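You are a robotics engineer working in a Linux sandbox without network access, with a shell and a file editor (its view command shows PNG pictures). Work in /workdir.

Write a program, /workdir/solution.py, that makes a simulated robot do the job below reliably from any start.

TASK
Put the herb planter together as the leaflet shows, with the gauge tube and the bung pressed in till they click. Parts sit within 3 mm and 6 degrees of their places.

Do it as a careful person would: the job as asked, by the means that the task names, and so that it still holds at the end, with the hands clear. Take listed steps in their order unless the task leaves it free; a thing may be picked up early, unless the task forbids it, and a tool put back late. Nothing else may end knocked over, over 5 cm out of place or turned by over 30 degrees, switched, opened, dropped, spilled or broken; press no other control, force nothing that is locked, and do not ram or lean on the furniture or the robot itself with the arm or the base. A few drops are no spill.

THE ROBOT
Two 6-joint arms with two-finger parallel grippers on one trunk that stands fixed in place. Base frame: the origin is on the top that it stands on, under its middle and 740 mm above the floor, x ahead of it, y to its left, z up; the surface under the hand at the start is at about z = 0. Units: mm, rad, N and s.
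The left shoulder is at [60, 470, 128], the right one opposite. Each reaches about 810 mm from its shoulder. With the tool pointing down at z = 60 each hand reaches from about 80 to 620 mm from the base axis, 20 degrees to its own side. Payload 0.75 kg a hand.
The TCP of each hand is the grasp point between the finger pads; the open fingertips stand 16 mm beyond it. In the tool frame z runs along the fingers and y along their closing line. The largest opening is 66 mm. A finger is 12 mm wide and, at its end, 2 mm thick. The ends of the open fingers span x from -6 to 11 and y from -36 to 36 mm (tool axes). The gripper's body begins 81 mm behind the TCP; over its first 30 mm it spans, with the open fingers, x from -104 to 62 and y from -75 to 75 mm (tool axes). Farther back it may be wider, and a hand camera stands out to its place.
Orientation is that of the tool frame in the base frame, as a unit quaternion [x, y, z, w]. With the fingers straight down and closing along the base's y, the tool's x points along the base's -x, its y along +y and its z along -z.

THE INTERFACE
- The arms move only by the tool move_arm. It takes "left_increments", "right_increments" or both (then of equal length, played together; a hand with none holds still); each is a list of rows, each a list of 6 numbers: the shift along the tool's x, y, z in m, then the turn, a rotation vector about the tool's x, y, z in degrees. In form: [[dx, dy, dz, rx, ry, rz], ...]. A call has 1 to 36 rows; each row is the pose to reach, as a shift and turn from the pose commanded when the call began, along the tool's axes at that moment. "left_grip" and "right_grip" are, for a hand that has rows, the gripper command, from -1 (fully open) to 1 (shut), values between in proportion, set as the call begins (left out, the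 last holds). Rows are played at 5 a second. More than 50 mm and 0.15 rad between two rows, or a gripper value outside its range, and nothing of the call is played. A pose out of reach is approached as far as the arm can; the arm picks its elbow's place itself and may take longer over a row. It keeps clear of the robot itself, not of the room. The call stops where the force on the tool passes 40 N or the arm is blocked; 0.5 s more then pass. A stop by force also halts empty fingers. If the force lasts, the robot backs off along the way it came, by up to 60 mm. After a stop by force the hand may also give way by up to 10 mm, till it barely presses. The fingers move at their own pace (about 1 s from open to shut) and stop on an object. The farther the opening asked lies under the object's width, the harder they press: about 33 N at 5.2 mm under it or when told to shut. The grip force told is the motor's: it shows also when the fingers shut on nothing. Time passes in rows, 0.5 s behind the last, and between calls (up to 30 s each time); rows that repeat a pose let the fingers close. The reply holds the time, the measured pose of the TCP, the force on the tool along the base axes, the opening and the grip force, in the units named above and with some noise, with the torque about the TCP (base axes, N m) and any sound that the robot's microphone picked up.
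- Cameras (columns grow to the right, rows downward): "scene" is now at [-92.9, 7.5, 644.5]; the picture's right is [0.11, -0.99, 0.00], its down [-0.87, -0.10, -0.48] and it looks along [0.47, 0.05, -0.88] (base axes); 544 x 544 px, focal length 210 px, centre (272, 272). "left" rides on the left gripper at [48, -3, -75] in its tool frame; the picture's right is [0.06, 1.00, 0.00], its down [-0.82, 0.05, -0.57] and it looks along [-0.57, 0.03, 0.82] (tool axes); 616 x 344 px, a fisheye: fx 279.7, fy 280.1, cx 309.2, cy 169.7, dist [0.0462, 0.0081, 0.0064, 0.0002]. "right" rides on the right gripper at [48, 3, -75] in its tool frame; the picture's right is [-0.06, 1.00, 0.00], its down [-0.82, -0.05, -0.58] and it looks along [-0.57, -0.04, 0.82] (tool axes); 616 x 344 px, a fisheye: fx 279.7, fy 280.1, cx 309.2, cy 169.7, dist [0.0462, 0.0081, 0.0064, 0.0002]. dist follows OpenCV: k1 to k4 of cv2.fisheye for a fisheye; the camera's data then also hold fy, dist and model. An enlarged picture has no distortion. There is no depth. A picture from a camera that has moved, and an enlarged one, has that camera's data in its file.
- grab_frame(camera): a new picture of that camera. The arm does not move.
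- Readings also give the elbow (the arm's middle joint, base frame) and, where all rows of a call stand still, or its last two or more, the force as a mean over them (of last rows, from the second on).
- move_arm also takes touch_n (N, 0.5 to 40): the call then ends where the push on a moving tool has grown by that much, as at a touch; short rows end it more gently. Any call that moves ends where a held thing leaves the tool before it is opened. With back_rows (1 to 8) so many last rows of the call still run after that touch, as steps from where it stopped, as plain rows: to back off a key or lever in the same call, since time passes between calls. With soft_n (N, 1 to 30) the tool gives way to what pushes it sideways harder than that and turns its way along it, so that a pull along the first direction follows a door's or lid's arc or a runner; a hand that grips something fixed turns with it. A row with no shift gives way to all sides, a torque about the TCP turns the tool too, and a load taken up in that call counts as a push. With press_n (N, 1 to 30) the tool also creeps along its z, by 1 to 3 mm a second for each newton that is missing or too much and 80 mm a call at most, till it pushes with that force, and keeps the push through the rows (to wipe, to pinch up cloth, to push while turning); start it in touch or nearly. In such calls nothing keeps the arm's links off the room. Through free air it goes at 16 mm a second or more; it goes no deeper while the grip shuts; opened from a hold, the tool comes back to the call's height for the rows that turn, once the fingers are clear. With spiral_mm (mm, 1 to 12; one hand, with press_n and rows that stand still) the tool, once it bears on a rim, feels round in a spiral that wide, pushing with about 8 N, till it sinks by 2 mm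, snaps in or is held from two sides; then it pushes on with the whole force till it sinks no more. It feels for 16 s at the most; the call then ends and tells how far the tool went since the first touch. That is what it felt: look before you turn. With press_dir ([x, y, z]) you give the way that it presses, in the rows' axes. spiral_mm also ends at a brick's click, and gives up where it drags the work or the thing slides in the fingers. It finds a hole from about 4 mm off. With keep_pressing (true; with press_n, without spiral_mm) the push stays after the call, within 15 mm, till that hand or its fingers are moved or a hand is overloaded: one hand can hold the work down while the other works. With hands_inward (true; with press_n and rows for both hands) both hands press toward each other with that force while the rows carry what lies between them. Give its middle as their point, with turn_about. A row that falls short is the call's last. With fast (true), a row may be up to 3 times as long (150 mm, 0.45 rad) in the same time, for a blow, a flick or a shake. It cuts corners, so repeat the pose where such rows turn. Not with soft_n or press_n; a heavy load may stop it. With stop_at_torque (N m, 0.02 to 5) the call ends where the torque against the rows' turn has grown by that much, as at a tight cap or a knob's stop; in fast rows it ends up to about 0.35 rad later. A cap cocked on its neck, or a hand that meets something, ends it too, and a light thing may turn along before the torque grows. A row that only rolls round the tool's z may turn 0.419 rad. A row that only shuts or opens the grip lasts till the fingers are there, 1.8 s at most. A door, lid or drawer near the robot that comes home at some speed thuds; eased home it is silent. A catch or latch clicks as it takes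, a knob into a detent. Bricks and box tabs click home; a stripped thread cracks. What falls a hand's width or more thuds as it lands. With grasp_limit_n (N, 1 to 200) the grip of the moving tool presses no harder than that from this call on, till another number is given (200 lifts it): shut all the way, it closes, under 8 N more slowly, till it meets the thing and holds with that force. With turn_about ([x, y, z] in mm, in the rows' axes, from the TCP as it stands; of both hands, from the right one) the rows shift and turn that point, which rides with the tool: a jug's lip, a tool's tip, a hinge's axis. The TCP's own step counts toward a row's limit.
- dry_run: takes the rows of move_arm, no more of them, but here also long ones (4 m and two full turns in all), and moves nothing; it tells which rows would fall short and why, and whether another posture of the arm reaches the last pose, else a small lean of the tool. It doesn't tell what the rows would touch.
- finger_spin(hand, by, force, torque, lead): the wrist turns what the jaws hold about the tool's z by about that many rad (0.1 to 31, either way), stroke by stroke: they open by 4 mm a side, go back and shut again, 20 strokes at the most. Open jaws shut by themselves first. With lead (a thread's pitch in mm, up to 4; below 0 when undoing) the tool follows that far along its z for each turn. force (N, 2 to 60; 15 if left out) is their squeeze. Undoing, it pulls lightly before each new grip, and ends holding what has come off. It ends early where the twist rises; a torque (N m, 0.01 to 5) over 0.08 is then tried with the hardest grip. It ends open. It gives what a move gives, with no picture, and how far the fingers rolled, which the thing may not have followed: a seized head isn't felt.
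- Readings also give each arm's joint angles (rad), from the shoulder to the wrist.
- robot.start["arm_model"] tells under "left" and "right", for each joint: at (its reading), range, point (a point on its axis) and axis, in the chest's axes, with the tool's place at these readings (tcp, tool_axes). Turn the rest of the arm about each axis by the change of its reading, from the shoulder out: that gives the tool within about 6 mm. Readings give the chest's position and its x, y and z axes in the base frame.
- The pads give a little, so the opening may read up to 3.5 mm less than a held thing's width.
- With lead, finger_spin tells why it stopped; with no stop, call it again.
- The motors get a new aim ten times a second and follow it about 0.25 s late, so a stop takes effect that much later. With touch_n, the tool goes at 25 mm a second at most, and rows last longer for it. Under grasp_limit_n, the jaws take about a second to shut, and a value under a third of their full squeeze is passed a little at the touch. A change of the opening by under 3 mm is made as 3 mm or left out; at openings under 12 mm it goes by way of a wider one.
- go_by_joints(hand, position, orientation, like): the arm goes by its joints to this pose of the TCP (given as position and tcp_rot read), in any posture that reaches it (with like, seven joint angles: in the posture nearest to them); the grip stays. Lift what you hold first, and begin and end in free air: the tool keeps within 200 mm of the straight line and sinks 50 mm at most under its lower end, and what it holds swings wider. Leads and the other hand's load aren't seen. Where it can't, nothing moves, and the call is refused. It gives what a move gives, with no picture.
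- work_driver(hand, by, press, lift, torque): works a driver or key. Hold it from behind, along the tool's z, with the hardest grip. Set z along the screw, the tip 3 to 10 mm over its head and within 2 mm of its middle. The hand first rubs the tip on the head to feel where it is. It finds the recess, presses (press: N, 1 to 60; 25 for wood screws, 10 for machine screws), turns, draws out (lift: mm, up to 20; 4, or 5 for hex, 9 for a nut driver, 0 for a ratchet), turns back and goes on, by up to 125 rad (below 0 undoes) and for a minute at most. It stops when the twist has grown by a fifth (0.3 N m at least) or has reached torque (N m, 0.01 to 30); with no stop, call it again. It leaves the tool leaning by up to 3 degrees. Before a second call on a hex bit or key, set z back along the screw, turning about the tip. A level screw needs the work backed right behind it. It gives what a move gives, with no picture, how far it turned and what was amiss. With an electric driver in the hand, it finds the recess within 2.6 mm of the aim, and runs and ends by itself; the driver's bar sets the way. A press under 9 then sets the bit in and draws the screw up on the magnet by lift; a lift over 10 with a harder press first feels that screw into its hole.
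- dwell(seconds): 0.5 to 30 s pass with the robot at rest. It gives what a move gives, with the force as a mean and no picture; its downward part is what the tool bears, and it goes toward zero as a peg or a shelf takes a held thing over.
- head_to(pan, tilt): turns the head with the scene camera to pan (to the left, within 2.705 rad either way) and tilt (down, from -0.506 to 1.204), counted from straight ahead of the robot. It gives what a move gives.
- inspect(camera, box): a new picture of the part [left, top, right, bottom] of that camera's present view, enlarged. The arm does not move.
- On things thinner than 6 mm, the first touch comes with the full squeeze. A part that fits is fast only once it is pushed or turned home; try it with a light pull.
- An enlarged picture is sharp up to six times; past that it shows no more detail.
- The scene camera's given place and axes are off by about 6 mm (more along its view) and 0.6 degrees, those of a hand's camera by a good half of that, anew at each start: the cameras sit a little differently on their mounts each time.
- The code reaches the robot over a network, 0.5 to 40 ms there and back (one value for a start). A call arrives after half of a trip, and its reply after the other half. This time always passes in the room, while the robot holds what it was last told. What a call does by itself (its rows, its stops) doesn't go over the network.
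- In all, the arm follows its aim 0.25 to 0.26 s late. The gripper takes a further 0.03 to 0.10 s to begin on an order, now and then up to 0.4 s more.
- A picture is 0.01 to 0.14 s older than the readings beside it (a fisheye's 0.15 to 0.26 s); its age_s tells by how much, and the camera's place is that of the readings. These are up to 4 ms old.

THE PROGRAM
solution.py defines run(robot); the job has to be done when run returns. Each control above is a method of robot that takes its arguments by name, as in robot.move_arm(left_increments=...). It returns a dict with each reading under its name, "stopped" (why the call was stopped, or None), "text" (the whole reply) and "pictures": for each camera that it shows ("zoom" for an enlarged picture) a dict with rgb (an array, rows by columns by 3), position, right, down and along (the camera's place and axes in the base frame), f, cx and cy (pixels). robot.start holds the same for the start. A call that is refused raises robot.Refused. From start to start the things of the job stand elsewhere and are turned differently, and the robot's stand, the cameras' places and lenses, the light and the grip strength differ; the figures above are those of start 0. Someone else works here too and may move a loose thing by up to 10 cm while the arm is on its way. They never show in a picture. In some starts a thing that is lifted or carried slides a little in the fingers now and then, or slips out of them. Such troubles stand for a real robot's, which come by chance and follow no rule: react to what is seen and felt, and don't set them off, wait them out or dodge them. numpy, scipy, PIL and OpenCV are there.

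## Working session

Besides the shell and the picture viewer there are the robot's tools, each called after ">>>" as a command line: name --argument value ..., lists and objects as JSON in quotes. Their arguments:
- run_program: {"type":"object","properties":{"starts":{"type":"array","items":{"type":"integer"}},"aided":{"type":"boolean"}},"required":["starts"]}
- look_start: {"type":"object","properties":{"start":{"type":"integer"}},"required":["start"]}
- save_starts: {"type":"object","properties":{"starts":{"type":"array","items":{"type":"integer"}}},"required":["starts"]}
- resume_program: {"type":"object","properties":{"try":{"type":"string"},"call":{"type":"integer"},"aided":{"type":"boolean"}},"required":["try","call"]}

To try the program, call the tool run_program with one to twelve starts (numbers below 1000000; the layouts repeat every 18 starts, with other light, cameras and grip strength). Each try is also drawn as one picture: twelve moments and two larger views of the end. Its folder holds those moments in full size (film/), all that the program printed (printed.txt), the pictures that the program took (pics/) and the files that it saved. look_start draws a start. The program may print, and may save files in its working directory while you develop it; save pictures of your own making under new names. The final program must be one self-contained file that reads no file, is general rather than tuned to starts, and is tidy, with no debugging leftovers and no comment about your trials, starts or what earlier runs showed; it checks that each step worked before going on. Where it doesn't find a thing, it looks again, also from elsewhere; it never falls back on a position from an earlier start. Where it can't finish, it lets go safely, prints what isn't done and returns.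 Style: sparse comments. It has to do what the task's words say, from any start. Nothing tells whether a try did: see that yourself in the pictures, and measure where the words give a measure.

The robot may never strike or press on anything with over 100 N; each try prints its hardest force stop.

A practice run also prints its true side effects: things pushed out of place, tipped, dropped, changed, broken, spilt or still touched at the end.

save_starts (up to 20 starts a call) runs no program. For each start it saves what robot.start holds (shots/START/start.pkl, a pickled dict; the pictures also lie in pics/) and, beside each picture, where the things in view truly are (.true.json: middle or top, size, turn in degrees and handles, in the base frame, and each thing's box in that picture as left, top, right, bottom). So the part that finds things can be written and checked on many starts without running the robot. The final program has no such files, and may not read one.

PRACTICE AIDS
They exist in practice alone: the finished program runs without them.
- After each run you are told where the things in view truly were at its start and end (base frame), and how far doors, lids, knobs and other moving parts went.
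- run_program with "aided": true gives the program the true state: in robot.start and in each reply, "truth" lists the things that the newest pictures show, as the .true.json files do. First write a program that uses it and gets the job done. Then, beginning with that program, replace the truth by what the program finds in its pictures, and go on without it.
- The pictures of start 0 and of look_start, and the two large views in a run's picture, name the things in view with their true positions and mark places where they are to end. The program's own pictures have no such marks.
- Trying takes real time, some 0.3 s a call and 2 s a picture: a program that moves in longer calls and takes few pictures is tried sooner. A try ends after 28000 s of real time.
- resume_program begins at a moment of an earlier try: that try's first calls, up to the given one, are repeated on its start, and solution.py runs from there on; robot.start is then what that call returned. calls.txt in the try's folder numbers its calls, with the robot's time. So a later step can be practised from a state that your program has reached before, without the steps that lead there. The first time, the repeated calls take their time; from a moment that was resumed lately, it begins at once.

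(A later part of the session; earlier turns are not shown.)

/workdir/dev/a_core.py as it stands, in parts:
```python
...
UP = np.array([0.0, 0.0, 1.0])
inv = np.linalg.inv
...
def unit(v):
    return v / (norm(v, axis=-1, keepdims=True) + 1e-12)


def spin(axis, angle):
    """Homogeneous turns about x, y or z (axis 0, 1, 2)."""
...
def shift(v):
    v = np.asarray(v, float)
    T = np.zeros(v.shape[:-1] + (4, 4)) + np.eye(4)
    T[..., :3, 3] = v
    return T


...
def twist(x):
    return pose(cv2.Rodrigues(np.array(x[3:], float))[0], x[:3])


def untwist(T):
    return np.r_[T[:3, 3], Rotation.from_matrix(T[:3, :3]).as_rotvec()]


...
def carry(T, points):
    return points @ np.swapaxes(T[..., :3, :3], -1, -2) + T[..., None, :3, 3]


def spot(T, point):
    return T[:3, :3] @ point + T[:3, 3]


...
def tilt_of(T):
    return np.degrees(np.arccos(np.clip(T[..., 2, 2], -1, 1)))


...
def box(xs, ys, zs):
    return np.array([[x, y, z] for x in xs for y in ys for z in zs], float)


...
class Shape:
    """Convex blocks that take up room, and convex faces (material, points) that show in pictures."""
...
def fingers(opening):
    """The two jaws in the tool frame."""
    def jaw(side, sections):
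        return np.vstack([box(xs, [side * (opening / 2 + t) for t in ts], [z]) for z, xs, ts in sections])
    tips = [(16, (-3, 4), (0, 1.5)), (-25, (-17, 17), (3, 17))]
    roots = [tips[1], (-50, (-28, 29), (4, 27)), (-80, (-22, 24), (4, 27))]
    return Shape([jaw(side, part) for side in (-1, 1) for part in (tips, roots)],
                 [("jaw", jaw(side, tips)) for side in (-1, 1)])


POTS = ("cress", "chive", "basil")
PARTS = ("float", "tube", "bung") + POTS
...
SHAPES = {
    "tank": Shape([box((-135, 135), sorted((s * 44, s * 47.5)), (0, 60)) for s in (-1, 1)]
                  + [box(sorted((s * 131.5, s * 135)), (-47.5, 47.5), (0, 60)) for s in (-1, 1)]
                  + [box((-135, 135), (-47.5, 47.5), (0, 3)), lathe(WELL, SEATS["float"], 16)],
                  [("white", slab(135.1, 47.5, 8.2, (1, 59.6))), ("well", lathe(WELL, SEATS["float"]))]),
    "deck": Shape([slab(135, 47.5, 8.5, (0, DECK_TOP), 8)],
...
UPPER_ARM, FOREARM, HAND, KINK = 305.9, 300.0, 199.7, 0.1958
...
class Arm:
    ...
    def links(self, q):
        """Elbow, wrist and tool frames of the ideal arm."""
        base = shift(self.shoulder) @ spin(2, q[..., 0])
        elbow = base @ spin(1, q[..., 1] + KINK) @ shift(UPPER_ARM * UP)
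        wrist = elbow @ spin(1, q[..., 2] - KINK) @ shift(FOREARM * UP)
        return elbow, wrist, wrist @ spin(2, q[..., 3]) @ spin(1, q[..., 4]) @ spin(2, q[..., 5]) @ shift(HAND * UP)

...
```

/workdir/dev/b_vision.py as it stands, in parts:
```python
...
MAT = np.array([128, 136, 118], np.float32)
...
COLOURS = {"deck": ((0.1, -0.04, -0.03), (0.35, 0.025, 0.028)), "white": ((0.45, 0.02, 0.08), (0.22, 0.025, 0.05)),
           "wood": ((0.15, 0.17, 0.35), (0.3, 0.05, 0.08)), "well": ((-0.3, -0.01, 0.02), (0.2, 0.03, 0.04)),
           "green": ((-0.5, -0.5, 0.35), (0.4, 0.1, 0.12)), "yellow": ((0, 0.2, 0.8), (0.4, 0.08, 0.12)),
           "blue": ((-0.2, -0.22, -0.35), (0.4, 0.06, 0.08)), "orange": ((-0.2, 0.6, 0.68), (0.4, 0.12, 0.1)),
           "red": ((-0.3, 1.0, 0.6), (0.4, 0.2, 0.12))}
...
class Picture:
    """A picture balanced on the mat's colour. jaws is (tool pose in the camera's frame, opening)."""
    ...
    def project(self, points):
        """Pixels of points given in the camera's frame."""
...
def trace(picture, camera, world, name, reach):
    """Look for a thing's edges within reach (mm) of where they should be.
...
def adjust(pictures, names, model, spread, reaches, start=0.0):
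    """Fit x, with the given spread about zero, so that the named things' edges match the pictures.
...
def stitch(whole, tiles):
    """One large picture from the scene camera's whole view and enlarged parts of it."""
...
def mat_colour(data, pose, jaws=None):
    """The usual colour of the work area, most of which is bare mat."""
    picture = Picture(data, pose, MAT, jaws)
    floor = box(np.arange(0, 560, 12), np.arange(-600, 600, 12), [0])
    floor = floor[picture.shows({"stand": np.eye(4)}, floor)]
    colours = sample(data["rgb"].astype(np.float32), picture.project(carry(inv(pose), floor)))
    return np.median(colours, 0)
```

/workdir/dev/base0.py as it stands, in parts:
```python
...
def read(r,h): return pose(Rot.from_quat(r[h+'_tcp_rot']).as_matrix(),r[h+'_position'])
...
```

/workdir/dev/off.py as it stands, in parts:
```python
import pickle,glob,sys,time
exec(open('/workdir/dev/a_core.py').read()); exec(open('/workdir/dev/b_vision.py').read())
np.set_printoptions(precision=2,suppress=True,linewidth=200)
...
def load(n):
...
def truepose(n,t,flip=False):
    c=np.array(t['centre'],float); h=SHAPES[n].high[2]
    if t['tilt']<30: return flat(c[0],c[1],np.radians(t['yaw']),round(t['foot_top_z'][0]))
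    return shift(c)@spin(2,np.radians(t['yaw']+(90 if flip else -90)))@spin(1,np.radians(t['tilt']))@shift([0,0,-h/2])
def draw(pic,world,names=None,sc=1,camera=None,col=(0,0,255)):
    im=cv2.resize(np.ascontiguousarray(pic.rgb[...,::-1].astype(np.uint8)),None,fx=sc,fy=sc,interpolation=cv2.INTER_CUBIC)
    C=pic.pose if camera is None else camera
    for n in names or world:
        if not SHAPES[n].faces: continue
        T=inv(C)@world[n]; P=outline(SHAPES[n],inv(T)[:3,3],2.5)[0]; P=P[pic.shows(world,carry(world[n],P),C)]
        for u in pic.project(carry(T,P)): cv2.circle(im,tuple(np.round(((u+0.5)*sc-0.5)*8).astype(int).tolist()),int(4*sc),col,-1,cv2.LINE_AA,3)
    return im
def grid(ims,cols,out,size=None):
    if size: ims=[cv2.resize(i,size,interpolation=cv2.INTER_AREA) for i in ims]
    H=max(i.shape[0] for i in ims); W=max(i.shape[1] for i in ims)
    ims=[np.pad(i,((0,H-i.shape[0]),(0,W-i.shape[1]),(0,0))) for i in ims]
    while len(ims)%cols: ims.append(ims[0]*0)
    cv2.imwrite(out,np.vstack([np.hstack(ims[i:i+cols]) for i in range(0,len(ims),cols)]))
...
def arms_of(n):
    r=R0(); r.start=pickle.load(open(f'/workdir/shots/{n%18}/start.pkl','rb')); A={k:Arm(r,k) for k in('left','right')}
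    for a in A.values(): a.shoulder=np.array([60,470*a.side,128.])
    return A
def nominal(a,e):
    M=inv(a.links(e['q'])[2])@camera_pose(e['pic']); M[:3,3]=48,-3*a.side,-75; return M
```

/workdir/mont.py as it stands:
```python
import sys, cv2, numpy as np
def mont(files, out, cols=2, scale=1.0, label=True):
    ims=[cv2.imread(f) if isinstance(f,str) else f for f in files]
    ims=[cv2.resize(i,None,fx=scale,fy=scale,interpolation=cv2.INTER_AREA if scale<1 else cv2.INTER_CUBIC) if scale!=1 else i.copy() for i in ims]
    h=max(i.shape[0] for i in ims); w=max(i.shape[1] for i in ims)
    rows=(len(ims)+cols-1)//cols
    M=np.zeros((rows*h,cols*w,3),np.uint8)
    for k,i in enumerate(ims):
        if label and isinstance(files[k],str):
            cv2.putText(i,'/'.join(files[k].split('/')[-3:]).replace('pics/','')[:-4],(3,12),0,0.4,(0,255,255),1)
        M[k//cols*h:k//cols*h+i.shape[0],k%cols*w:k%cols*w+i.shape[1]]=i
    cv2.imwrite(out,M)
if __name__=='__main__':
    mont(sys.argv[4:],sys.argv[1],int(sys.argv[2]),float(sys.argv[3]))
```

View /workdir/tmp/a.png

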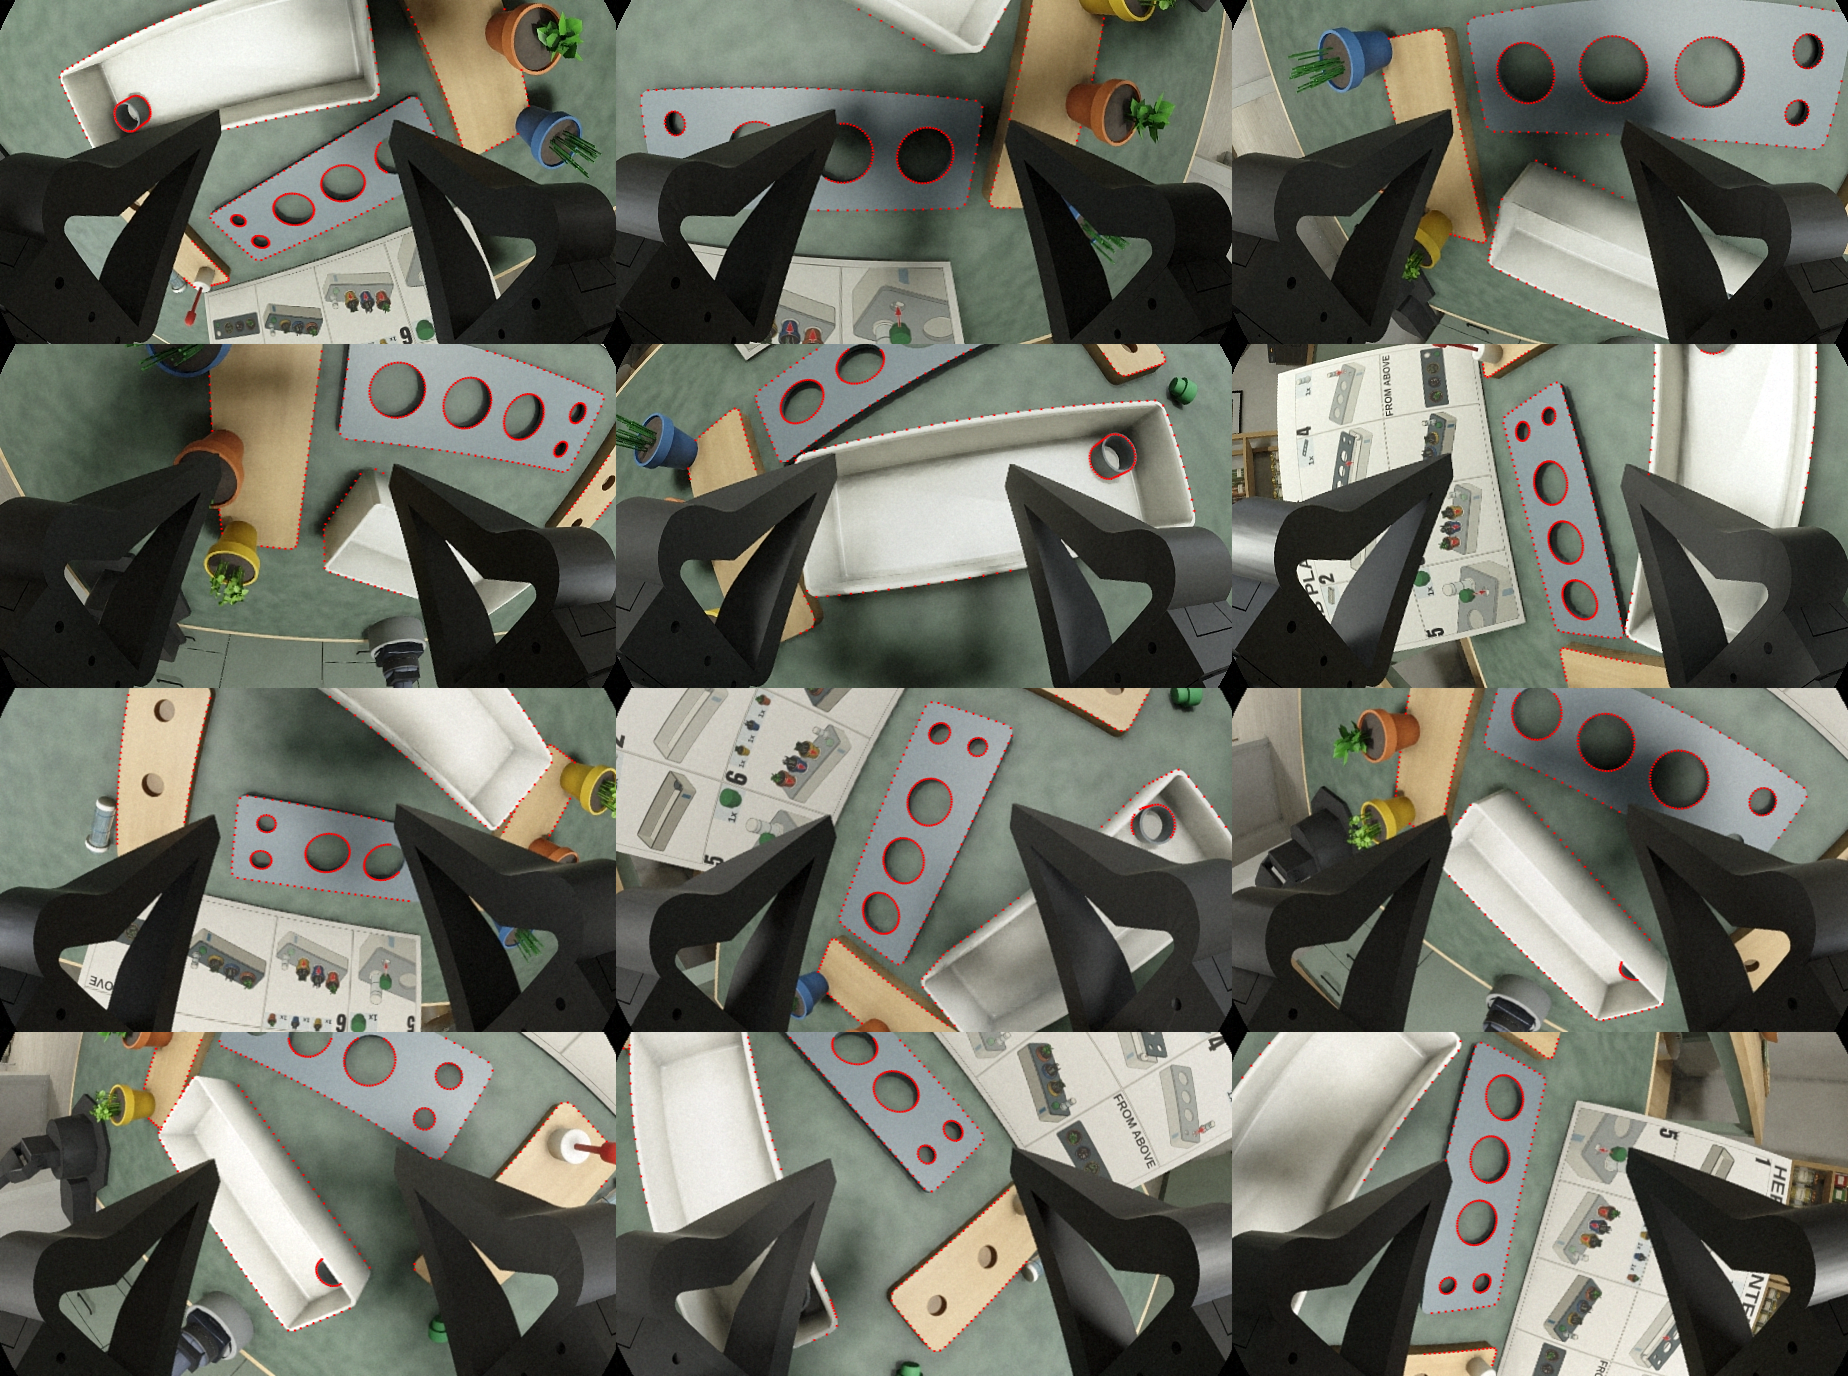

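```bash
cd /workdir && cat > dev/s5.py <<'E'
exec(open('/workdir/dev/off.py').read())
B={**pickle.load(open('tmp/ba18.pkl','rb')),**pickle.load(open('tmp/ba27.pkl','rb'))}
A=arms_of(18)
def grav(a,q):
    # gravity torque shapes (Nm) with rough masses
    def U(q):
        e,w,t=a.links(q); return 9.81e-3*(0.8*(e[...,2,3]+128)/2+0.75*(e[...,2,3]+w[...,2,3])/2+0.75*(w[...,2,3]*0.6+0.4*t[...,2,3]))
    return np.stack([(U(q+1e-4*r)-U(q))/1e-4 for r in np.eye(6)],-1)
def fit(a,V,terms,show=False):
    Q=np.array([v['q'] for v in V]); L=np.array([v['aim']-v['q'] for v in V]); G=grav(a,Q); P=np.array([v['pose'] for v in V]); M=V[0]['M']
    W=[np.linalg.cholesky(inv(inv(v['H']/4+1e-6*np.eye(6))+np.diag([.15**2]*3+[.0006**2]*3))).T for v in V]
    feats=[np.eye(6)[j]*np.ones((len(Q),1))*.03 for j in range(6)]
    for t,js,s in terms:
        for j in js:
            f={'lin':Q[:,j]-[0,0,1.7,0,1.4,0][j],'sin':np.sin(Q[:,j]),'cos':np.cos(Q[:,j]),'g':G[:,j],'lag':np.sign(L[:,j]),'sg':np.sign(G[:,j])}[t]; feats.append(np.eye(6)[j]*f[:,None]*s)
    F=np.array(feats)
    def raw(x):
        T=shift(x[6:9]*1.0)@a.links(Q+np.tensordot(x[9:],F,1))[2]@M@twist(x[:6]*([3]*3+[.006]*3)); return np.array([untwist(t) for t in inv(P)@T])
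    r=least_squares(lambda x:np.r_[np.concatenate([w@e for w,e in zip(W,raw(x))]),x],np.zeros(9+len(F)),loss='soft_l1',f_scale=2)
    ev=r.cost+0.5*np.linalg.slogdet(r.jac.T@r.jac)[1]
    return ev,r.x,raw(r.x),Q,G,L
sets=[(n,an,[v for v in B[n]['views'] if v['arm']==an]) for n in B for an in('left','right')]
cands={'none':[], 'g':[('g',[1,2],.003),('g',[3,4],.02)], 'lin':[('lin',range(6),.01)], 'lag':[('lag',range(6),.004)], 'sg':[('sg',range(1,5),.005)],
 'sincos':[('sin',range(6),.01),('cos',range(6),.01)]}
if __name__=='__main__':
  for k,t in cands.items():
    R=[fit(A[an],V,t) for n,an,V in sets[::2]]; raw=np.vstack([r[2] for r in R]); X=np.array([r[1] for r in R])
    print(k,round(sum(r[0] for r in R)),'rms',np.median(abs(raw),0)[:3]*1.48,np.degrees(np.median(abs(raw),0)[3:])*1.48,'\n    mean',X.mean(0)[6:],'\n    std',X.std(0)[6:],flush=True)
E
python3 dev/s5.py
```

```text
none 940 rms [0.66 1.02 0.31] [0.2  0.13 0.08] 
    mean [ 1.11  0.12  0.16  0.08 -0.02  0.03 -0.16  0.22  0.25] 
    std [3.77 1.63 0.64 0.43 0.18 0.2  1.21 0.95 1.3 ]
g 1009 rms [0.63 0.88 0.34] [0.19 0.12 0.07] 
    mean [ 0.77  0.18  0.02  0.1   0.03 -0.03 -0.17  0.22  0.28  0.03 -0.05  0.1   0.03] 
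    std [3.27 1.25 0.33 0.46 0.26 0.3  1.21 0.94 1.29 0.14 0.52 0.19 0.23]
lin 1082 rms [0.69 0.88 0.3 ] [0.18 0.15 0.07] 
    mean [ 0.74  0.25  0.1   0.09  0.02 -0.02 -0.16  0.22  0.28 -0.02 -0.01  0.02  0.08 -0.   -0.  ] 
    std [2.55 0.78 0.42 0.48 0.29 0.28 1.21 0.93 1.28 0.46 0.29 0.27 0.23 0.25 0.04]
lag 1073 rms [0.66 0.99 0.3 ] [0.18 0.12 0.07] 
    mean [ 0.93  0.15  0.18  0.09 -0.    0.   -0.16  0.22  0.27  0.05 -0.02  0.02  0.06 -0.06  0.03] 
    std [3.37 1.6  0.6  0.48 0.18 0.19 1.21 0.95 1.29 0.14 0.11 0.2  0.13 0.15 0.2 ]
sg 995 rms [0.61 0.96 0.33] [0.19 0.12 0.07] 
    mean [ 1.04  0.1   0.08  0.08 -0.02  0.02 -0.16  0.22  0.26  0.   -0.    0.04  0.  ] 
    std [3.52 1.61 0.55 0.44 0.18 0.19 1.21 0.94 1.3  0.03 0.03 0.15 0.11]
sincos 1115 rms [0.61 0.78 0.31] [0.17 0.14 0.07] 
    mean [ 0.72  0.21  0.06  0.09  0.01 -0.01 -0.21  0.19  0.28 -0.07 -0.07 -0.02  0.08  0.05 -0.   -0.05  0.05  0.08  0.13  0.08  0.04] 
    std [2.38 0.6  0.37 0.51 0.33 0.29 1.19 0.89 1.28 0.2  0.31 0.39 0.39 0.41 0.15 0.54 0.3  0.28 0.43 0.29 0.13]
```

```bash
cd /workdir && cat > dev/s6.py <<'E'
src=open('/workdir/dev/s5.py').read().replace("if __name__=='__main__':","if 0:").replace("shift(x[6:9]*1.0)","shift(x[6:9]*4.0)"); exec(src)
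for k,t in list(cands.items())[:4]:
    R=[fit(A[an],V,t) for n,an,V in sets]; raw=np.vstack([r[2] for r in R]); X=np.array([r[1] for r in R])
    print(k,round(sum(r[0] for r in R)),'rms',np.median(abs(raw),0)[:3]*1.48,np.degrees(np.median(abs(raw),0)[3:])*1.48,'\n    mean',X.mean(0)[6:],'\n    std',X.std(0)[6:],flush=True)
    if k=='none':
        for (n,an,V),r in list(zip(sets,R))[:20]:
            x=r[1]; far=r[2][:,:3]+np.cross(r[2][:,3:],[0,0,150]); print(n,an[0],'base',x[6:9]*4,'off',np.degrees(x[9:15]*.03),'mount',x[:3]*3,'res@150',np.sqrt((far**2).mean(0)))
E
python3 dev/s6.py
```

```text
none 1808 rms [0.6  0.88 0.31] [0.18 0.13 0.08] 
    mean [ 0.22  0.09  0.04  0.03  0.    0.02 -0.16  0.14  0.35] 
    std [1.27 0.45 0.27 0.32 0.16 0.18 1.08 0.91 1.33]
18 l base [11.1   0.54  0.37] off [ 0.46  0.03  0.01 -1.01  3.65 -0.79] mount [ 2.13 -3.06  2.6 ] res@150 [0.38 0.29 0.31]
18 r base [ 3.62 -0.2   0.73] off [ 0.31  0.02  0.06 -0.65  0.64  1.3 ] mount [-0.4  -1.41 -2.62] res@150 [0.23 0.35 0.39]
19 l base [-0.26 -0.23 -0.63] off [-0.05 -0.13 -0.07  0.09  0.07 -0.09] mount [-2.66 -2.83 -4.8 ] res@150 [0.35 0.39 0.27]
19 r base [ 8.37  4.6  -0.95] off [ 0.41  0.13  0.26 -3.31  3.74  0.74] mount [-2.42 -2.67  0.48] res@150 [0.95 0.95 0.83]
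20 l base [ 4.51  0.25 -0.11] off [-0.46  0.09 -0.27  1.08  1.47 -3.38] mount [ 4.25 -1.    4.37] res@150 [0.27 0.21 0.12]
20 r base [-10.02   1.77   1.37] off [-0.24  0.27  0.19 -0.51 -2.47  4.94] mount [-0.69 -0.34 -4.44] res@150 [0.87 0.59 0.29]
21 l base [-1.96  3.42  1.89] off [ 1.08 -0.32  0.27 -3.56 -0.79  0.47] mount [1.49 1.52 8.29] res@150 [0.25 0.24 0.22]
21 r base [-1.67  0.4   1.01] off [ 0.01 -0.18  0.41  0.09 -1.18  1.24] mount [-1.14  1.21 -5.35] res@150 [0.24 0.13 0.25]
22 l base [-2.38  0.82 -0.77] off [ 0.15 -0.23 -0.01 -0.72 -0.62 -2.38] mount [ 4.73 -2.25 -1.3 ] res@150 [0.29 0.26 0.15]
22 r base [ 0.42  0.66 -0.92] off [ 0.06  0.38 -0.3  -0.55  0.61  0.69] mount [ 0.44  0.11 -2.52] res@150 [0.28 0.45 0.31]
23 l base [-4.   -3.17 -0.76] off [-0.96  0.2  -0.    3.57 -1.09  3.79] mount [ 0.08 -2.01 -0.51] res@150 [0.15 0.29 0.15]
23 r base [ 4.33  0.91 -1.56] off [ 0.47 -0.24 -0.08 -1.37  1.45 -0.67] mount [ 3.08 -1.58 -0.98] res@150 [0.62 0.56 0.31]
24 l base [ 5.08 -1.68 -1.04] off [-0.47 -0.01 -0.04  1.42  1.32 -2.05] mount [-0.35  1.23  6.34] res@150 [0.2  0.66 0.28]
24 r base [ 2.08  0.1  -0.4 ] off [ 0.38  0.05 -0.16 -0.84  0.59  1.73] mount [ 1.53  2.81 -5.33] res@150 [0.35 0.3  0.22]
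25 l base [-6.58 -2.69 -1.11] off [-1.04  0.86 -0.99  3.5  -0.76  1.25] mount [ 1.5  -1.15 -0.96] res@150 [0.35 0.5  0.23]
25 r base [-1.31  2.13 -0.03] off [ 0.35  0.19  0.28 -1.78 -0.65  4.73] mount [-1.54 -1.54  4.61] res@150 [0.64 0.52 0.45]
26 l base [-0.52  0.58  0.41] off [ 0.1  -0.21  0.33 -0.54 -0.8   2.45] mount [-1.23 -1.98 -0.21] res@150 [0.27 0.49 0.33]
26 r base [-3.07 -0.93 -0.11] off [-0.29  0.14 -0.18  0.75 -0.76  1.79] mount [3.76 3.74 1.34] res@150 [0.3  0.27 0.22]
27 l base [ 2.78 -0.04  1.46] off [ 0.06 -0.02  0.47  0.01  0.21 -0.01] mount [-1.5  -0.61 -1.64] res@150 [0.12 0.37 0.22]
27 r base [-6.95  0.5  -1.98] off [ 1.44  0.06 -0.44 -3.38 -2.13 -1.54] mount [-1.02 -0.7  -0.65] res@150 [0.53 0.49 0.36]
g 1960 rms [0.57 0.81 0.26] [0.17 0.11 0.08] 
    mean [ 0.21  0.12 -0.    0.03  0.    0.03 -0.17  0.15  0.35  0.    0.03  0.04  0.02] 
    std [1.27 0.44 0.26 0.32 0.2  0.29 1.08 0.9  1.33 0.11 0.55 0.15 0.19]
lin 2133 rms [0.55 0.81 0.25] [0.17 0.11 0.06] 
    mean [ 0.17  0.16  0.04  0.01  0.02 -0.   -0.17  0.14  0.34 -0.05  0.01  0.05  0.02  0.03 -0.01] 
    std [1.23 0.43 0.3  0.33 0.19 0.2  1.07 0.88 1.32 0.3  0.21 0.26 0.2  0.23 0.03]
lag 2101 rms [0.59 0.84 0.24] [0.17 0.12 0.07] 
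    mean [ 0.24  0.1   0.03  0.03  0.    0.02 -0.17  0.15  0.36  0.01 -0.01  0.    0.01 -0.05  0.04] 
    std [1.26 0.45 0.3  0.34 0.15 0.17 1.07 0.9  1.33 0.1  0.11 0.13 0.24 0.14 0.18]
```

```bash
cd /workdir && cat > dev/s6.py <<'E'
exec(open('/workdir/dev/s5.py').read().replace("if __name__=='__main__':","if 0:"))
def fit2(a,V,f,sp):
    Q=np.array([v['q'] for v in V]); P=np.array([v['pose'] for v in V]); M=V[0]['M']; G=grav(a,Q)
    W=[np.linalg.cholesky(inv(inv(v['H']/4+1e-6*np.eye(6))+np.diag([.15**2]*3+[.0006**2]*3))).T for v in V]
    sp=np.r_[[3]*3+[.005]*3,[.01,.006,.006,.033,.03,.04],sp]
    def raw(x):
        x=x*sp; T=f(a,Q,x[6:12],x[12:],G)@M@twist(x[:6]); return np.array([untwist(t) for t in inv(P)@T])
    r=least_squares(lambda x:np.r_[np.concatenate([w@e for w,e in zip(W,raw(x))]),x],np.zeros(len(sp)),loss='soft_l1',f_scale=2)
    return r.cost+0.5*np.linalg.slogdet(r.jac.T@r.jac)[1],r.x*sp,raw(r.x),r.cost
def radial(a,Q,o,y,G):
    return shift(y[:3])@shift(np.c_[np.cos(Q[:,0]),np.sin(Q[:,0]),0*Q[:,0]]*y[3])@a.links(Q+o)[2]
def tcp(a,Q,o,y,G):
    T=a.links(Q+o)[2]; T0=a.links(Q+o*[1,1,1,0,0,0])[2]; T[:,:3,3]+=y[3]*(T0[:,:3,3]-T[:,:3,3]); return shift(y[:3])@T
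def lens(a,Q,o,y,G):
    e,w,t=a.links(Q+o); return shift(y[:3])@shift(y[3]*unit(e[:,:3,3]-a.shoulder)+y[4]*e[:,:3,2])@t
def wristoff(a,Q,o,y,G):
    q=Q+o; e,w,t=a.links(q); return shift(y[:3])@w@spin(2,q[:,3])@spin(1,q[:,4])@twist([y[3],y[4],0,y[5],0,0])@spin(2,q[:,5])@shift(HAND*UP)
Ms={'shift':(lambda a,Q,o,y,G:shift(y)@a.links(Q+o)[2],[5,2,1]),
 'tilt':(lambda a,Q,o,y,G:shift(y[:3]+a.shoulder)@twist([0,0,0,y[3],y[4],0])@shift(-a.shoulder)@a.links(Q+o)[2],[5,2,1,.004,.004]),
 'radial':(radial,[5,2,1,3]),'tcp':(tcp,[5,2,1,.5]),'lens':(lens,[5,2,1,2,2]),'wrist':(wristoff,[5,2,1,2,2,.005]),
 'sag':(lambda a,Q,o,y,G:shift(y[:3])@a.links(Q+o+G*[0,y[3],y[4],0,0,0])[2],[5,2,1,.002,.002])}
for k,(f,sp) in Ms.items():
    R=[fit2(A[an],V,f,sp) for n,an,V in sets]; raw=np.vstack([r[2] for r in R]); X=np.array([r[1] for r in R]); far=raw[:,:3]+np.cross(raw[:,3:],[0,0,150])
    print(k,round(sum(r[0] for r in R)),round(sum(r[3] for r in R)),'far',np.median(abs(far),0)*1.48,'mean',(X[:,12:]/sp).mean(0),'std',(X[:,12:]/sp).std(0),flush=True)
    if k=='shift': print(X.mean(0)[:6]*[1,1,1,57,57,57],X.std(0)[:6]*[1,1,1,57,57,57],X.std(0)[6:12]*57); print(np.corrcoef(X[:,6:].T))
E
python3 dev/s6.py
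```

```text
shift 1637 401 far [0.31 0.39 0.3 ] mean [0.17 0.17 0.07] std [1.04 0.88 0.55]
[ 0.53 -0.5  -0.29 -0.05 -0.06 -0.03] [2.14 1.84 3.55 0.2  0.19 0.13] [0.54 0.24 0.26 1.84 1.54 2.31]
[[ 1.   -0.35  0.21 -0.96  0.05  0.01  0.14  0.8   0.09]
 [-0.35  1.   -0.6   0.36 -0.23  0.22 -0.44 -0.3  -0.28]
 [ 0.21 -0.6   1.   -0.25 -0.04 -0.02  0.14  0.3   0.58]
 [-0.96  0.36 -0.25  1.   -0.12 -0.06 -0.2  -0.93 -0.11]
 [ 0.05 -0.23 -0.04 -0.12  1.   -0.18  0.96  0.12 -0.18]
 [ 0.01  0.22 -0.02 -0.06 -0.18  1.   -0.21  0.15 -0.01]
 [ 0.14 -0.44  0.14 -0.2   0.96 -0.21  1.    0.18 -0.06]
 [ 0.8  -0.3   0.3  -0.93  0.12  0.15  0.18  1.    0.2 ]
 [ 0.09 -0.28  0.58 -0.11 -0.18 -0.01 -0.06  0.2   1.  ]]
tilt 1619 341 far [0.22 0.27 0.25] mean [ 0.2   0.18  0.09 -0.1  -0.  ] std [0.98 0.87 0.43 0.56 0.88]
radial 1662 388 far [0.31 0.4  0.3 ] mean [ 0.19  0.18  0.03 -0.05] std [1.05 0.76 0.5  0.31]
tcp 1661 371 far [0.25 0.36 0.28] mean [0.18 0.18 0.05 0.04] std [1.02 0.87 0.52 0.27]
lens 1687 393 far [0.32 0.39 0.3 ] mean [0.17 0.18 0.06 0.01 0.01] std [1.03 0.91 0.52 0.11 0.11]
wrist 1696 330 far [0.25 0.33 0.28] mean [ 0.22  0.16  0.05 -0.    0.01  0.04] std [1.05 0.82 0.58 0.24 0.41 0.4 ]
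sag 1707 386 far [0.29 0.41 0.29] mean [ 0.18  0.19  0.08 -0.01 -0.04] std [1.02 0.88 0.54 0.13 0.32]
```

```bash
cd /workdir && cat > dev/s7.py <<'E'
exec(open('/workdir/dev/s6.py').read().split("for k,(f,sp) in Ms")[0])
f,sp=Ms['tilt']; cal={}
for n,an,V in sets: cal[n,an]=fit2(A[an],V,f,sp)[1]
pickle.dump(cal,open('tmp/cal1.pkl','wb'))
ims=[]
for n in (18,21,23):
    d,tr=load(n)
    for e in d:
        if e['kind']=='jaws':
            a=A[e['arm']]; M=nominal(a,e)@twist(cal[n,e['arm']][:6]); p=Picture(e['pic'],M,MAT); SHAPES['j']=fingers(e['opening'])
            p.rgb=(255*(p.rgb/255.)**0.6).astype(np.uint8)
            ims.append(draw(p,{'j':np.eye(4)},sc=1.5)[180:620]); print(e['opening'])
grid(ims,2,'tmp/a.png')
E
python3 dev/s7.py
```

```text
66.0
66.0
66.0
66.0
66.0
66.0
```

View /workdir/tmp/a.png

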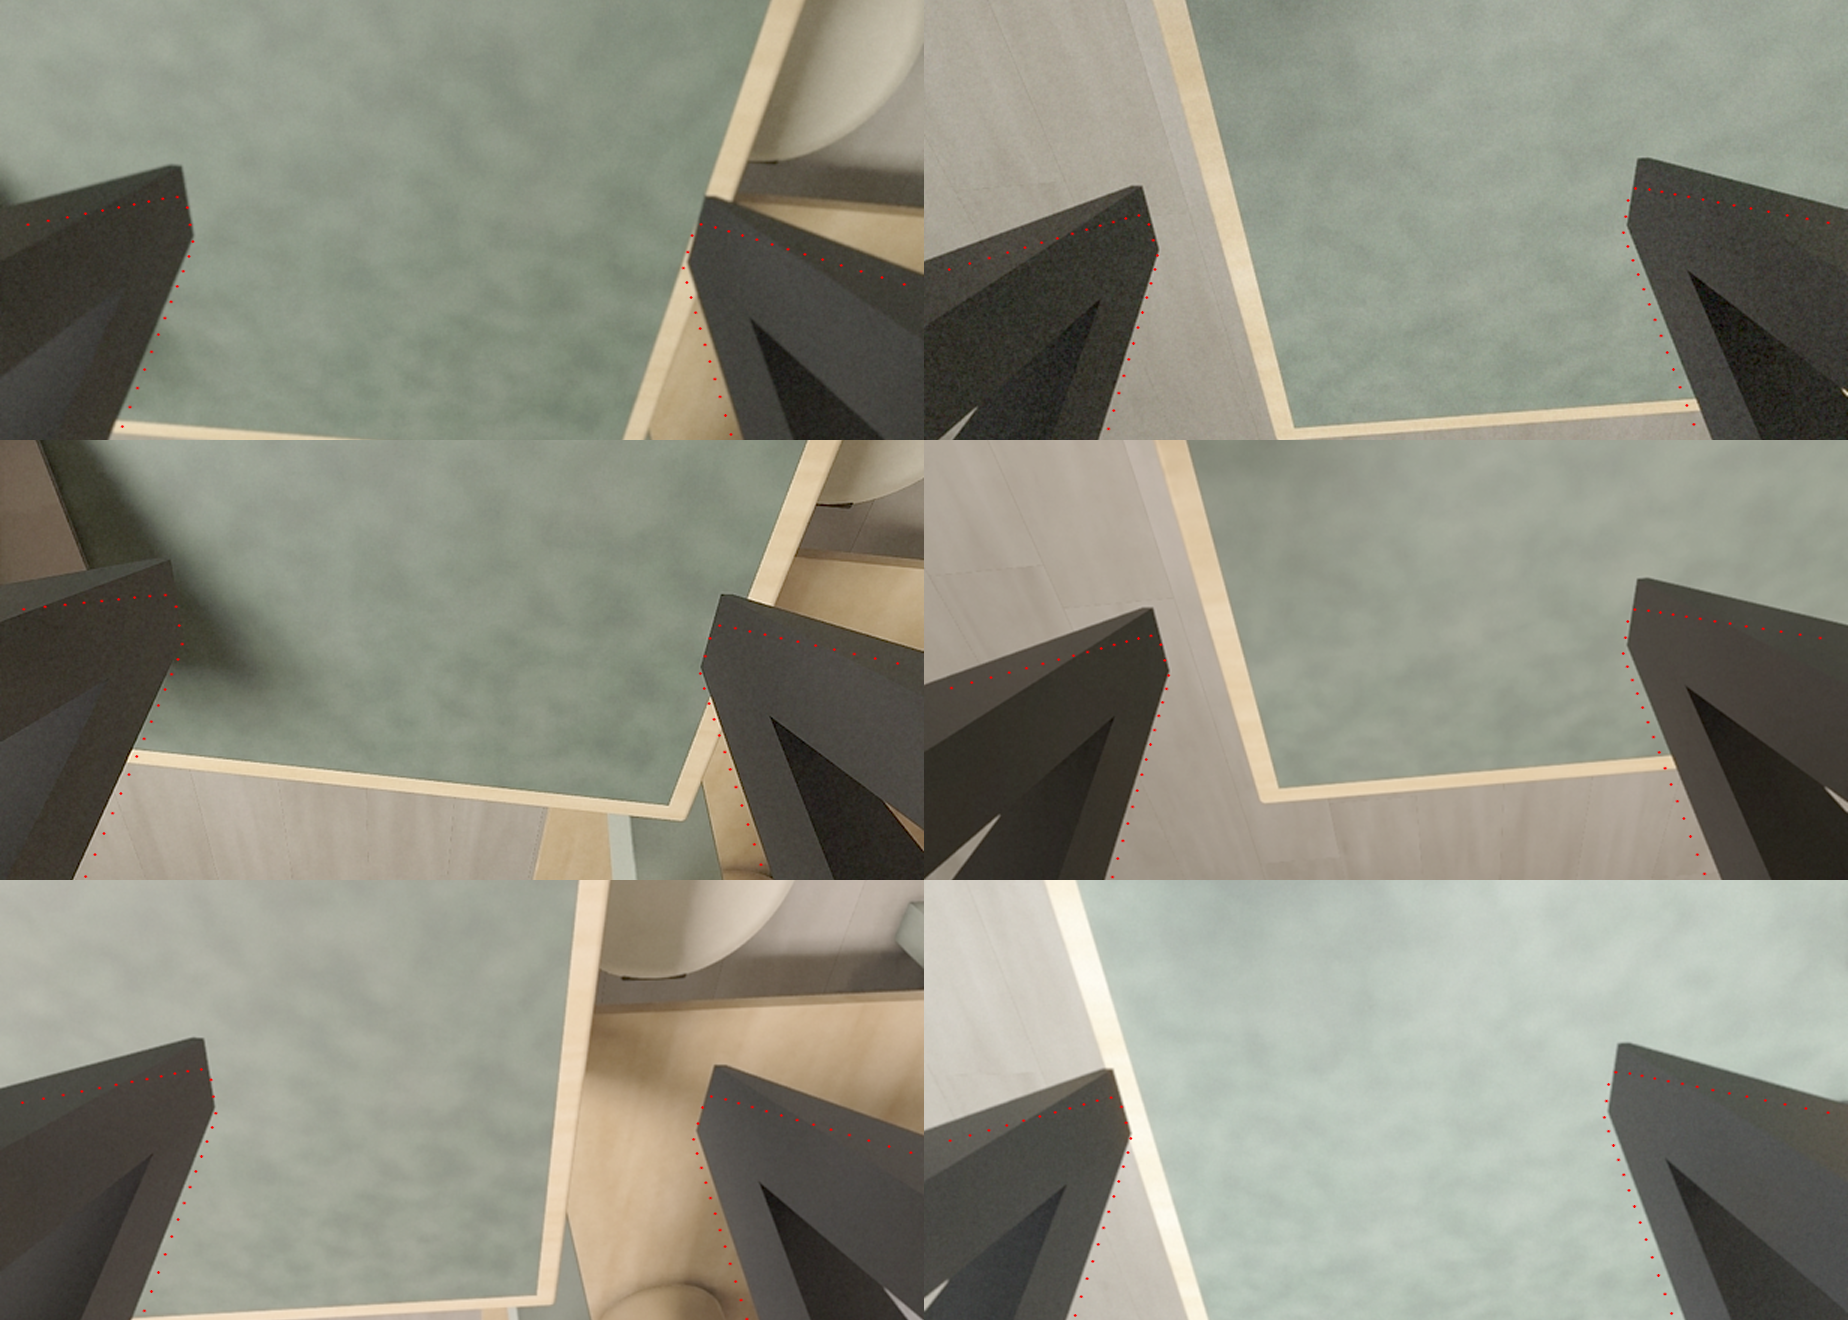

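```bash
cd /workdir && cat > dev/s8.py <<'E'
exec(open('/workdir/dev/off.py').read())
cal=pickle.load(open('tmp/cal1.pkl','rb')); A=arms_of(18)
COLOURS['jaw']=((-1.4,0,0),(0.25,0.2,0.2))
pics=[]
for n in range(18,36):
    d,tr=load(n)
    for e in d:
        if e['kind']=='jaws':
            a=A[e['arm']]; M=nominal(a,e)@twist(cal[n,e['arm']][:6]); pics.append(Picture(e['pic'],M,MAT*np.median(e['pic']['rgb'][:200])/130))
def mk(g):
    def jaw(side): return np.vstack([box(xs,[side*(33+t) for t in ts],[z]) for z,xs,ts in [(g[0],g[1:3],(0,g[3])),(-25,g[4:6],(0,g[6]))]])
    return Shape([jaw(-1),jaw(1)],[('jaw',jaw(-1)),('jaw',jaw(1))])
g=np.array([16,-3,9,2,-14,20,17.])
W={'j':np.eye(4)}
for reach in (4,3,2,1.5,1,1):
    SHAPES['j']=mk(g); obs=[]
    for p in pics:
        f=trace(p,p.pose,W,'j',reach); P,mv,miss,cl,w,fc=f; k=(cl>0.2)&(P[:,2]>-15)
        px=p.project(carry(inv(p.pose),P)); sl=(p.project(carry(inv(p.pose),P[:,None]+0.1*np.eye(3)))-px[:,None])/0.1
        nrm=np.array([np.linalg.lstsq(s,m,rcond=None)[0] for s,m in zip(sl,mv[:,:3])])
        obs.append((p,(px+nrm*miss[:,None])[k],fc[k]))
    def res(g):
        S=mk(g); out=[]
        for p,m,fc in obs:
            H=[cv2.convexHull(p.project(carry(inv(p.pose),c)).astype(np.float32)) for _,c in S.faces]
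            out.append(np.array([cv2.pointPolygonTest(H[f],tuple(map(float,u)),True) for u,f in zip(m,fc)]))
        return out
    g=least_squares(lambda g:np.concatenate(res(g)),g,loss='cauchy',f_scale=2,diff_step=1e-3).x; print(g,np.median(abs(np.concatenate(res(g)))))
E
python3 dev/s8.py
```

```text
[15.91 -1.7   8.45  1.44 -8.46 15.73 22.65] 1.3111999084793906
[16.01 -1.58  8.36  1.55 -8.64 15.95 22.04] 1.2717847354910798
[15.91 -1.65  8.67  0.6  -8.58 15.28 24.33] 1.2308034931892404
[16.03 -1.67  8.24  1.99 -8.46 16.26 20.92] 1.2758051758239843
[16.02 -1.69  8.32  1.73 -8.42 15.86 22.21] 1.2560324787960946
[15.96 -1.62  8.65  0.65 -8.47 15.37 23.99] 1.2332471265146128
```

```bash
cd /workdir && python3 - <<'E'
s=open('dev/a_core.py').read()
s=s.replace("""    tips = [(16, (-3, 4), (0, 1.5)), (-25, (-17, 17), (3, 17))]
    roots = [tips[1], (-50, (-28, 29), (4, 27)), (-80, (-22, 24), (4, 27))]
    return Shape([jaw(side, part) for side in (-1, 1) for part in (tips, roots)],
                 [("jaw", jaw(side, tips)) for side in (-1, 1)])""","""    tips = [(16, (-1.7, 8.4), (0, 2)), (-25, (-8.5, 15.5), (0, 22))]
    roots = [tips[1], (-50, (-16, 34), (0, 34)), (-80, (-20, 34), (0, 34))]
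    return Shape([jaw(side, part) for side in (-1, 1) for part in (tips, roots)])""")
open('dev/a_core.py','w').write(s)
E
cat >> dev/off.py <<'E'
def views(n):
    "scene picture and all hand pictures with their calibrated poses"
    d,tr=load(n); A=arms_of(n); cal=pickle.load(open('/workdir/tmp/cal1.pkl','rb')); B=pickle.load(open('/workdir/tmp/ba18.pkl' if n<27 else '/workdir/tmp/ba27.pkl','rb'))[n]
    p=d[0]['pics']; data=stitch(p[0],p[1:3]); sc=Picture(data,B['scene'],mat_colour(data,B['scene'])); V=iter(B['views']); out=[]
    for e in d[1:]:
        if e['kind'] in('survey','jaws'): continue
        a=A[e['arm']]; x=cal[n,e['arm']]; M=nominal(a,e)@twist(x[:6]); y=x[12:]
        P=shift(y[:3]+a.shoulder)@twist([0,0,0,y[3],y[4],0])@shift(-a.shoulder)@a.links(e['q']+x[6:12])[2]@M
        if e['kind']=='calib': P=next(V)['pose']
        j=(inv(M),66); pic=Picture(e['pic'],P,mat_colour(e['pic'],P,j),j); pic.kind=e['kind']; pic.arm=e['arm']; out.append(pic)
    return sc,out,dict(B['world']),tr
E
cat > dev/s9.py <<'E'
exec(open('/workdir/dev/off.py').read())
out={}; ims=[]
for n in map(int,sys.argv[1:]):
    sc,hp,world,tr=views(n)
    for k in PARTS:
        z=[p for p in hp if p.kind==k]; best=None; t=tr[k]
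        hyp=[truepose(k,t)] if t['tilt']<30 else [truepose(k,{**t,'yaw':t['yaw']+dy},f) for f in (0,1) for dy in ((0,-25,25) if k in POTS else (0,))]
        for T in hyp:
            mid=shift([0,0,25 if k!='bung' else 10]); m=lambda x,ps:([p.pose for p in ps],{**world,k:T@mid@twist([*x,0])@inv(mid)})
            ps=[sc]+z; x,s=adjust(ps,[k],lambda x:m(x,ps),[5,5,5,.15,.15] if t['tilt']>30 else [2,2,1,.02,.02],[10,8,6,4,3,2,1.5] if k in POTS else [4,3,2,1.5,1.5]); v=np.array([u[0] for u in s.values()])
            if best is None or v.mean()>best[0].mean(): best=v,m(x,ps)[1][k]
        world[k]=best[1]; print(n,k,best[0],round(tilt_of(best[1])),t['tilt'],end=' | ')
        if z and n in (19,30,22,31):
            u=z[0].project(spot(inv(z[0].pose)@best[1],[0,0,30 if k!='bung' else 10])).astype(int).clip(150,466); ims.append(draw(z[0],world,[k])[u[1]-150:u[1]+150,u[0]-150:u[0]+150])
    print(); out[n]=world
pickle.dump(out,open(f'tmp/w{sys.argv[1]}.pkl','wb')); grid(ims,6,f'tmp/a{sys.argv[1]}.png')
E
export OMP_NUM_THREADS=1; python3 dev/s9.py $(seq 18 26) > tmp/o1 & python3 dev/s9.py $(seq 27 35) > tmp/o2; wait; cat tmp/o1 tmp/o2; python3 mont.py tmp/a.png 1 1 tmp/a18.png tmp/a27.png
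```

```text
18 float [0.61 0.89] 85 85 | 18 tube [0.67 0.76] 93 92 | 18 bung [0.94 0.99] 0 0 | 18 cress [0.9  0.85] 1 0 | 18 chive [0.73 0.76] 1 0 | 18 basil [0.89 0.82] 1 0 | 
19 float [0.66 0.67] 1 0 | 19 tube [0.47 0.71] 92 92 | 19 bung [0.57 0.89] 89 90 | 19 cress [0.82 0.81] 77 77 | 19 chive [0.78 0.97] 1 0 | 19 basil [0.85 0.82] 1 0 | 
20 float [0.81 0.8 ] 90 90 | 20 tube [0.75 0.86] 1 0 | 20 bung [0.74 0.75] 90 90 | 20 cress [0.82 0.88] 1 0 | 20 chive [0.71 0.98] 1 0 | 20 basil [0.72 0.79] 77 77 | 
21 float [0.66 0.75] 90 90 | 21 tube [0.79 0.78] 1 0 | 21 bung [0.99 1.  ] 0 0 | 21 cress [0.87 0.86] 0 0 | 21 chive [0.77 0.99] 1 0 | 21 basil [0.71 0.88] 0 0 | 
22 float [0.71 0.83] 1 0 | 22 tube [0.63 0.81] 92 92 | 22 bung [0.8  0.91] 1 0 | 22 cress [0.88 0.83] 0 0 | 22 chive [0.72 0.67] 92 93 | 22 basil [0.87 0.84] 0 0 | 
23 float [0.71 0.77] 0 0 | 23 tube [0.74 0.79] 92 92 | 23 bung [0.81 0.9 ] 0 0 | 23 cress [0.86 0.84] 1 0 | 23 chive [0.89 0.99] 0 0 | 23 basil [0.78 0.75] 1 0 | 
24 float [0.14 0.18] 80 85 | 24 tube [0.78 0.84] 1 0 | 24 bung [0.86 0.85] 89 90 | 24 cress [0.77 0.81] 78 77 | 24 chive [0.7  0.96] 1 0 | 24 basil [0.82 0.9 ] 1 0 | 
25 float [0.73 0.76] 0 0 | 25 tube [0.63 0.87] 1 0 | 25 bung [0.84 1.  ] 90 90 | 25 cress [0.7 0.7] 0 0 | 25 chive [0.77 0.76] 78 78 | 25 basil [0.69 0.68] 1 0 | 
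26 float [0.76 0.85] 89 90 | 26 tube [0.79 0.88] 0 0 | 26 bung [0.78 0.85] 92 90 | 26 cress [0.79 0.84] 1 0 | 26 chive [0.92 0.83] 89 90 | 26 basil [0.66 0.9 ] 0 0 | 
27 float [0.55 0.75] 82 85 | 27 tube [0.58 0.84] 94 92 | 27 bung [0.98 1.  ] 0 0 | 27 cress [0.71 0.86] 0 0 | 27 chive [0.55 0.18] 66 77 | 27 basil [0.67 0.82] 1 0 | 
28 float [0.65 0.89] 0 0 | 28 tube [0.8  0.83] 1 0 | 28 bung [0.94 0.96] 91 90 | 28 cress [0.91 0.85] 0 0 | 28 chive [0.82 0.86] 77 77 | 28 basil [0.85 0.74] 75 77 | 
29 float [0.71 0.83] 1 0 | 29 tube [0.65 0.85] 92 92 | 29 bung [1. 1.] 0 0 | 29 cress [0.9  0.84] 0 0 | 29 chive [0.8  0.66] 90 92 | 29 basil [0.81 0.53] 1 0 | 
30 float [0.66 0.78] 83 84 | 30 tube [0.62 0.88] 93 92 | 30 bung [0.99 1.  ] 0 0 | 30 cress [0.91 0.75] 76 77 | 30 chive [0.81 0.99] 1 0 | 30 basil [0.83 0.79] 76 77 | 
31 float [0.65 0.78] 1 0 | 31 tube [0.59 0.85] 92 92 | 31 bung [0.85 0.78] 90 90 | 31 cress [0.76 0.78] 0 0 | 31 chive [0.65 0.88] 1 0 | 31 basil [0.76 0.75] 1 0 | 
32 float [0.73 0.84] 0 0 | 32 tube [0.79 0.81] 1 0 | 32 bung [0.99 1.  ] 0 0 | 32 cress [0.88 0.89] 0 0 | 32 chive [0.8  0.99] 1 0 | 32 basil [0.8  0.82] 1 0 | 
33 float [0.65 0.79] 0 0 | 33 tube [0.71 0.86] 1 0 | 33 bung [0.7  0.91] 0 0 | 33 cress [0.87 0.84] 0 0 | 33 chive [0.73 0.77] 77 77 | 33 basil [0.74 0.86] 0 0 | 
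34 float [0.79 0.83] 0 0 | 34 tube [0.75 0.85] 0 0 | 34 bung [1. 1.] 0 0 | 34 cress [0.85 0.88] 1 0 | 34 chive [0.86 0.99] 0 0 | 34 basil [0.8  0.87] 1 0 | 
35 float [0.68 0.8 ] 0 0 | 35 tube [0.72 0.87] 92 92 | 35 bung [0.89 0.98] 90 90 | 35 cress [0.8  0.87] 0 0 | 35 chive [0.83 0.95] 1 0 | 35 basil [0.86 0.86] 0 0 | 
```

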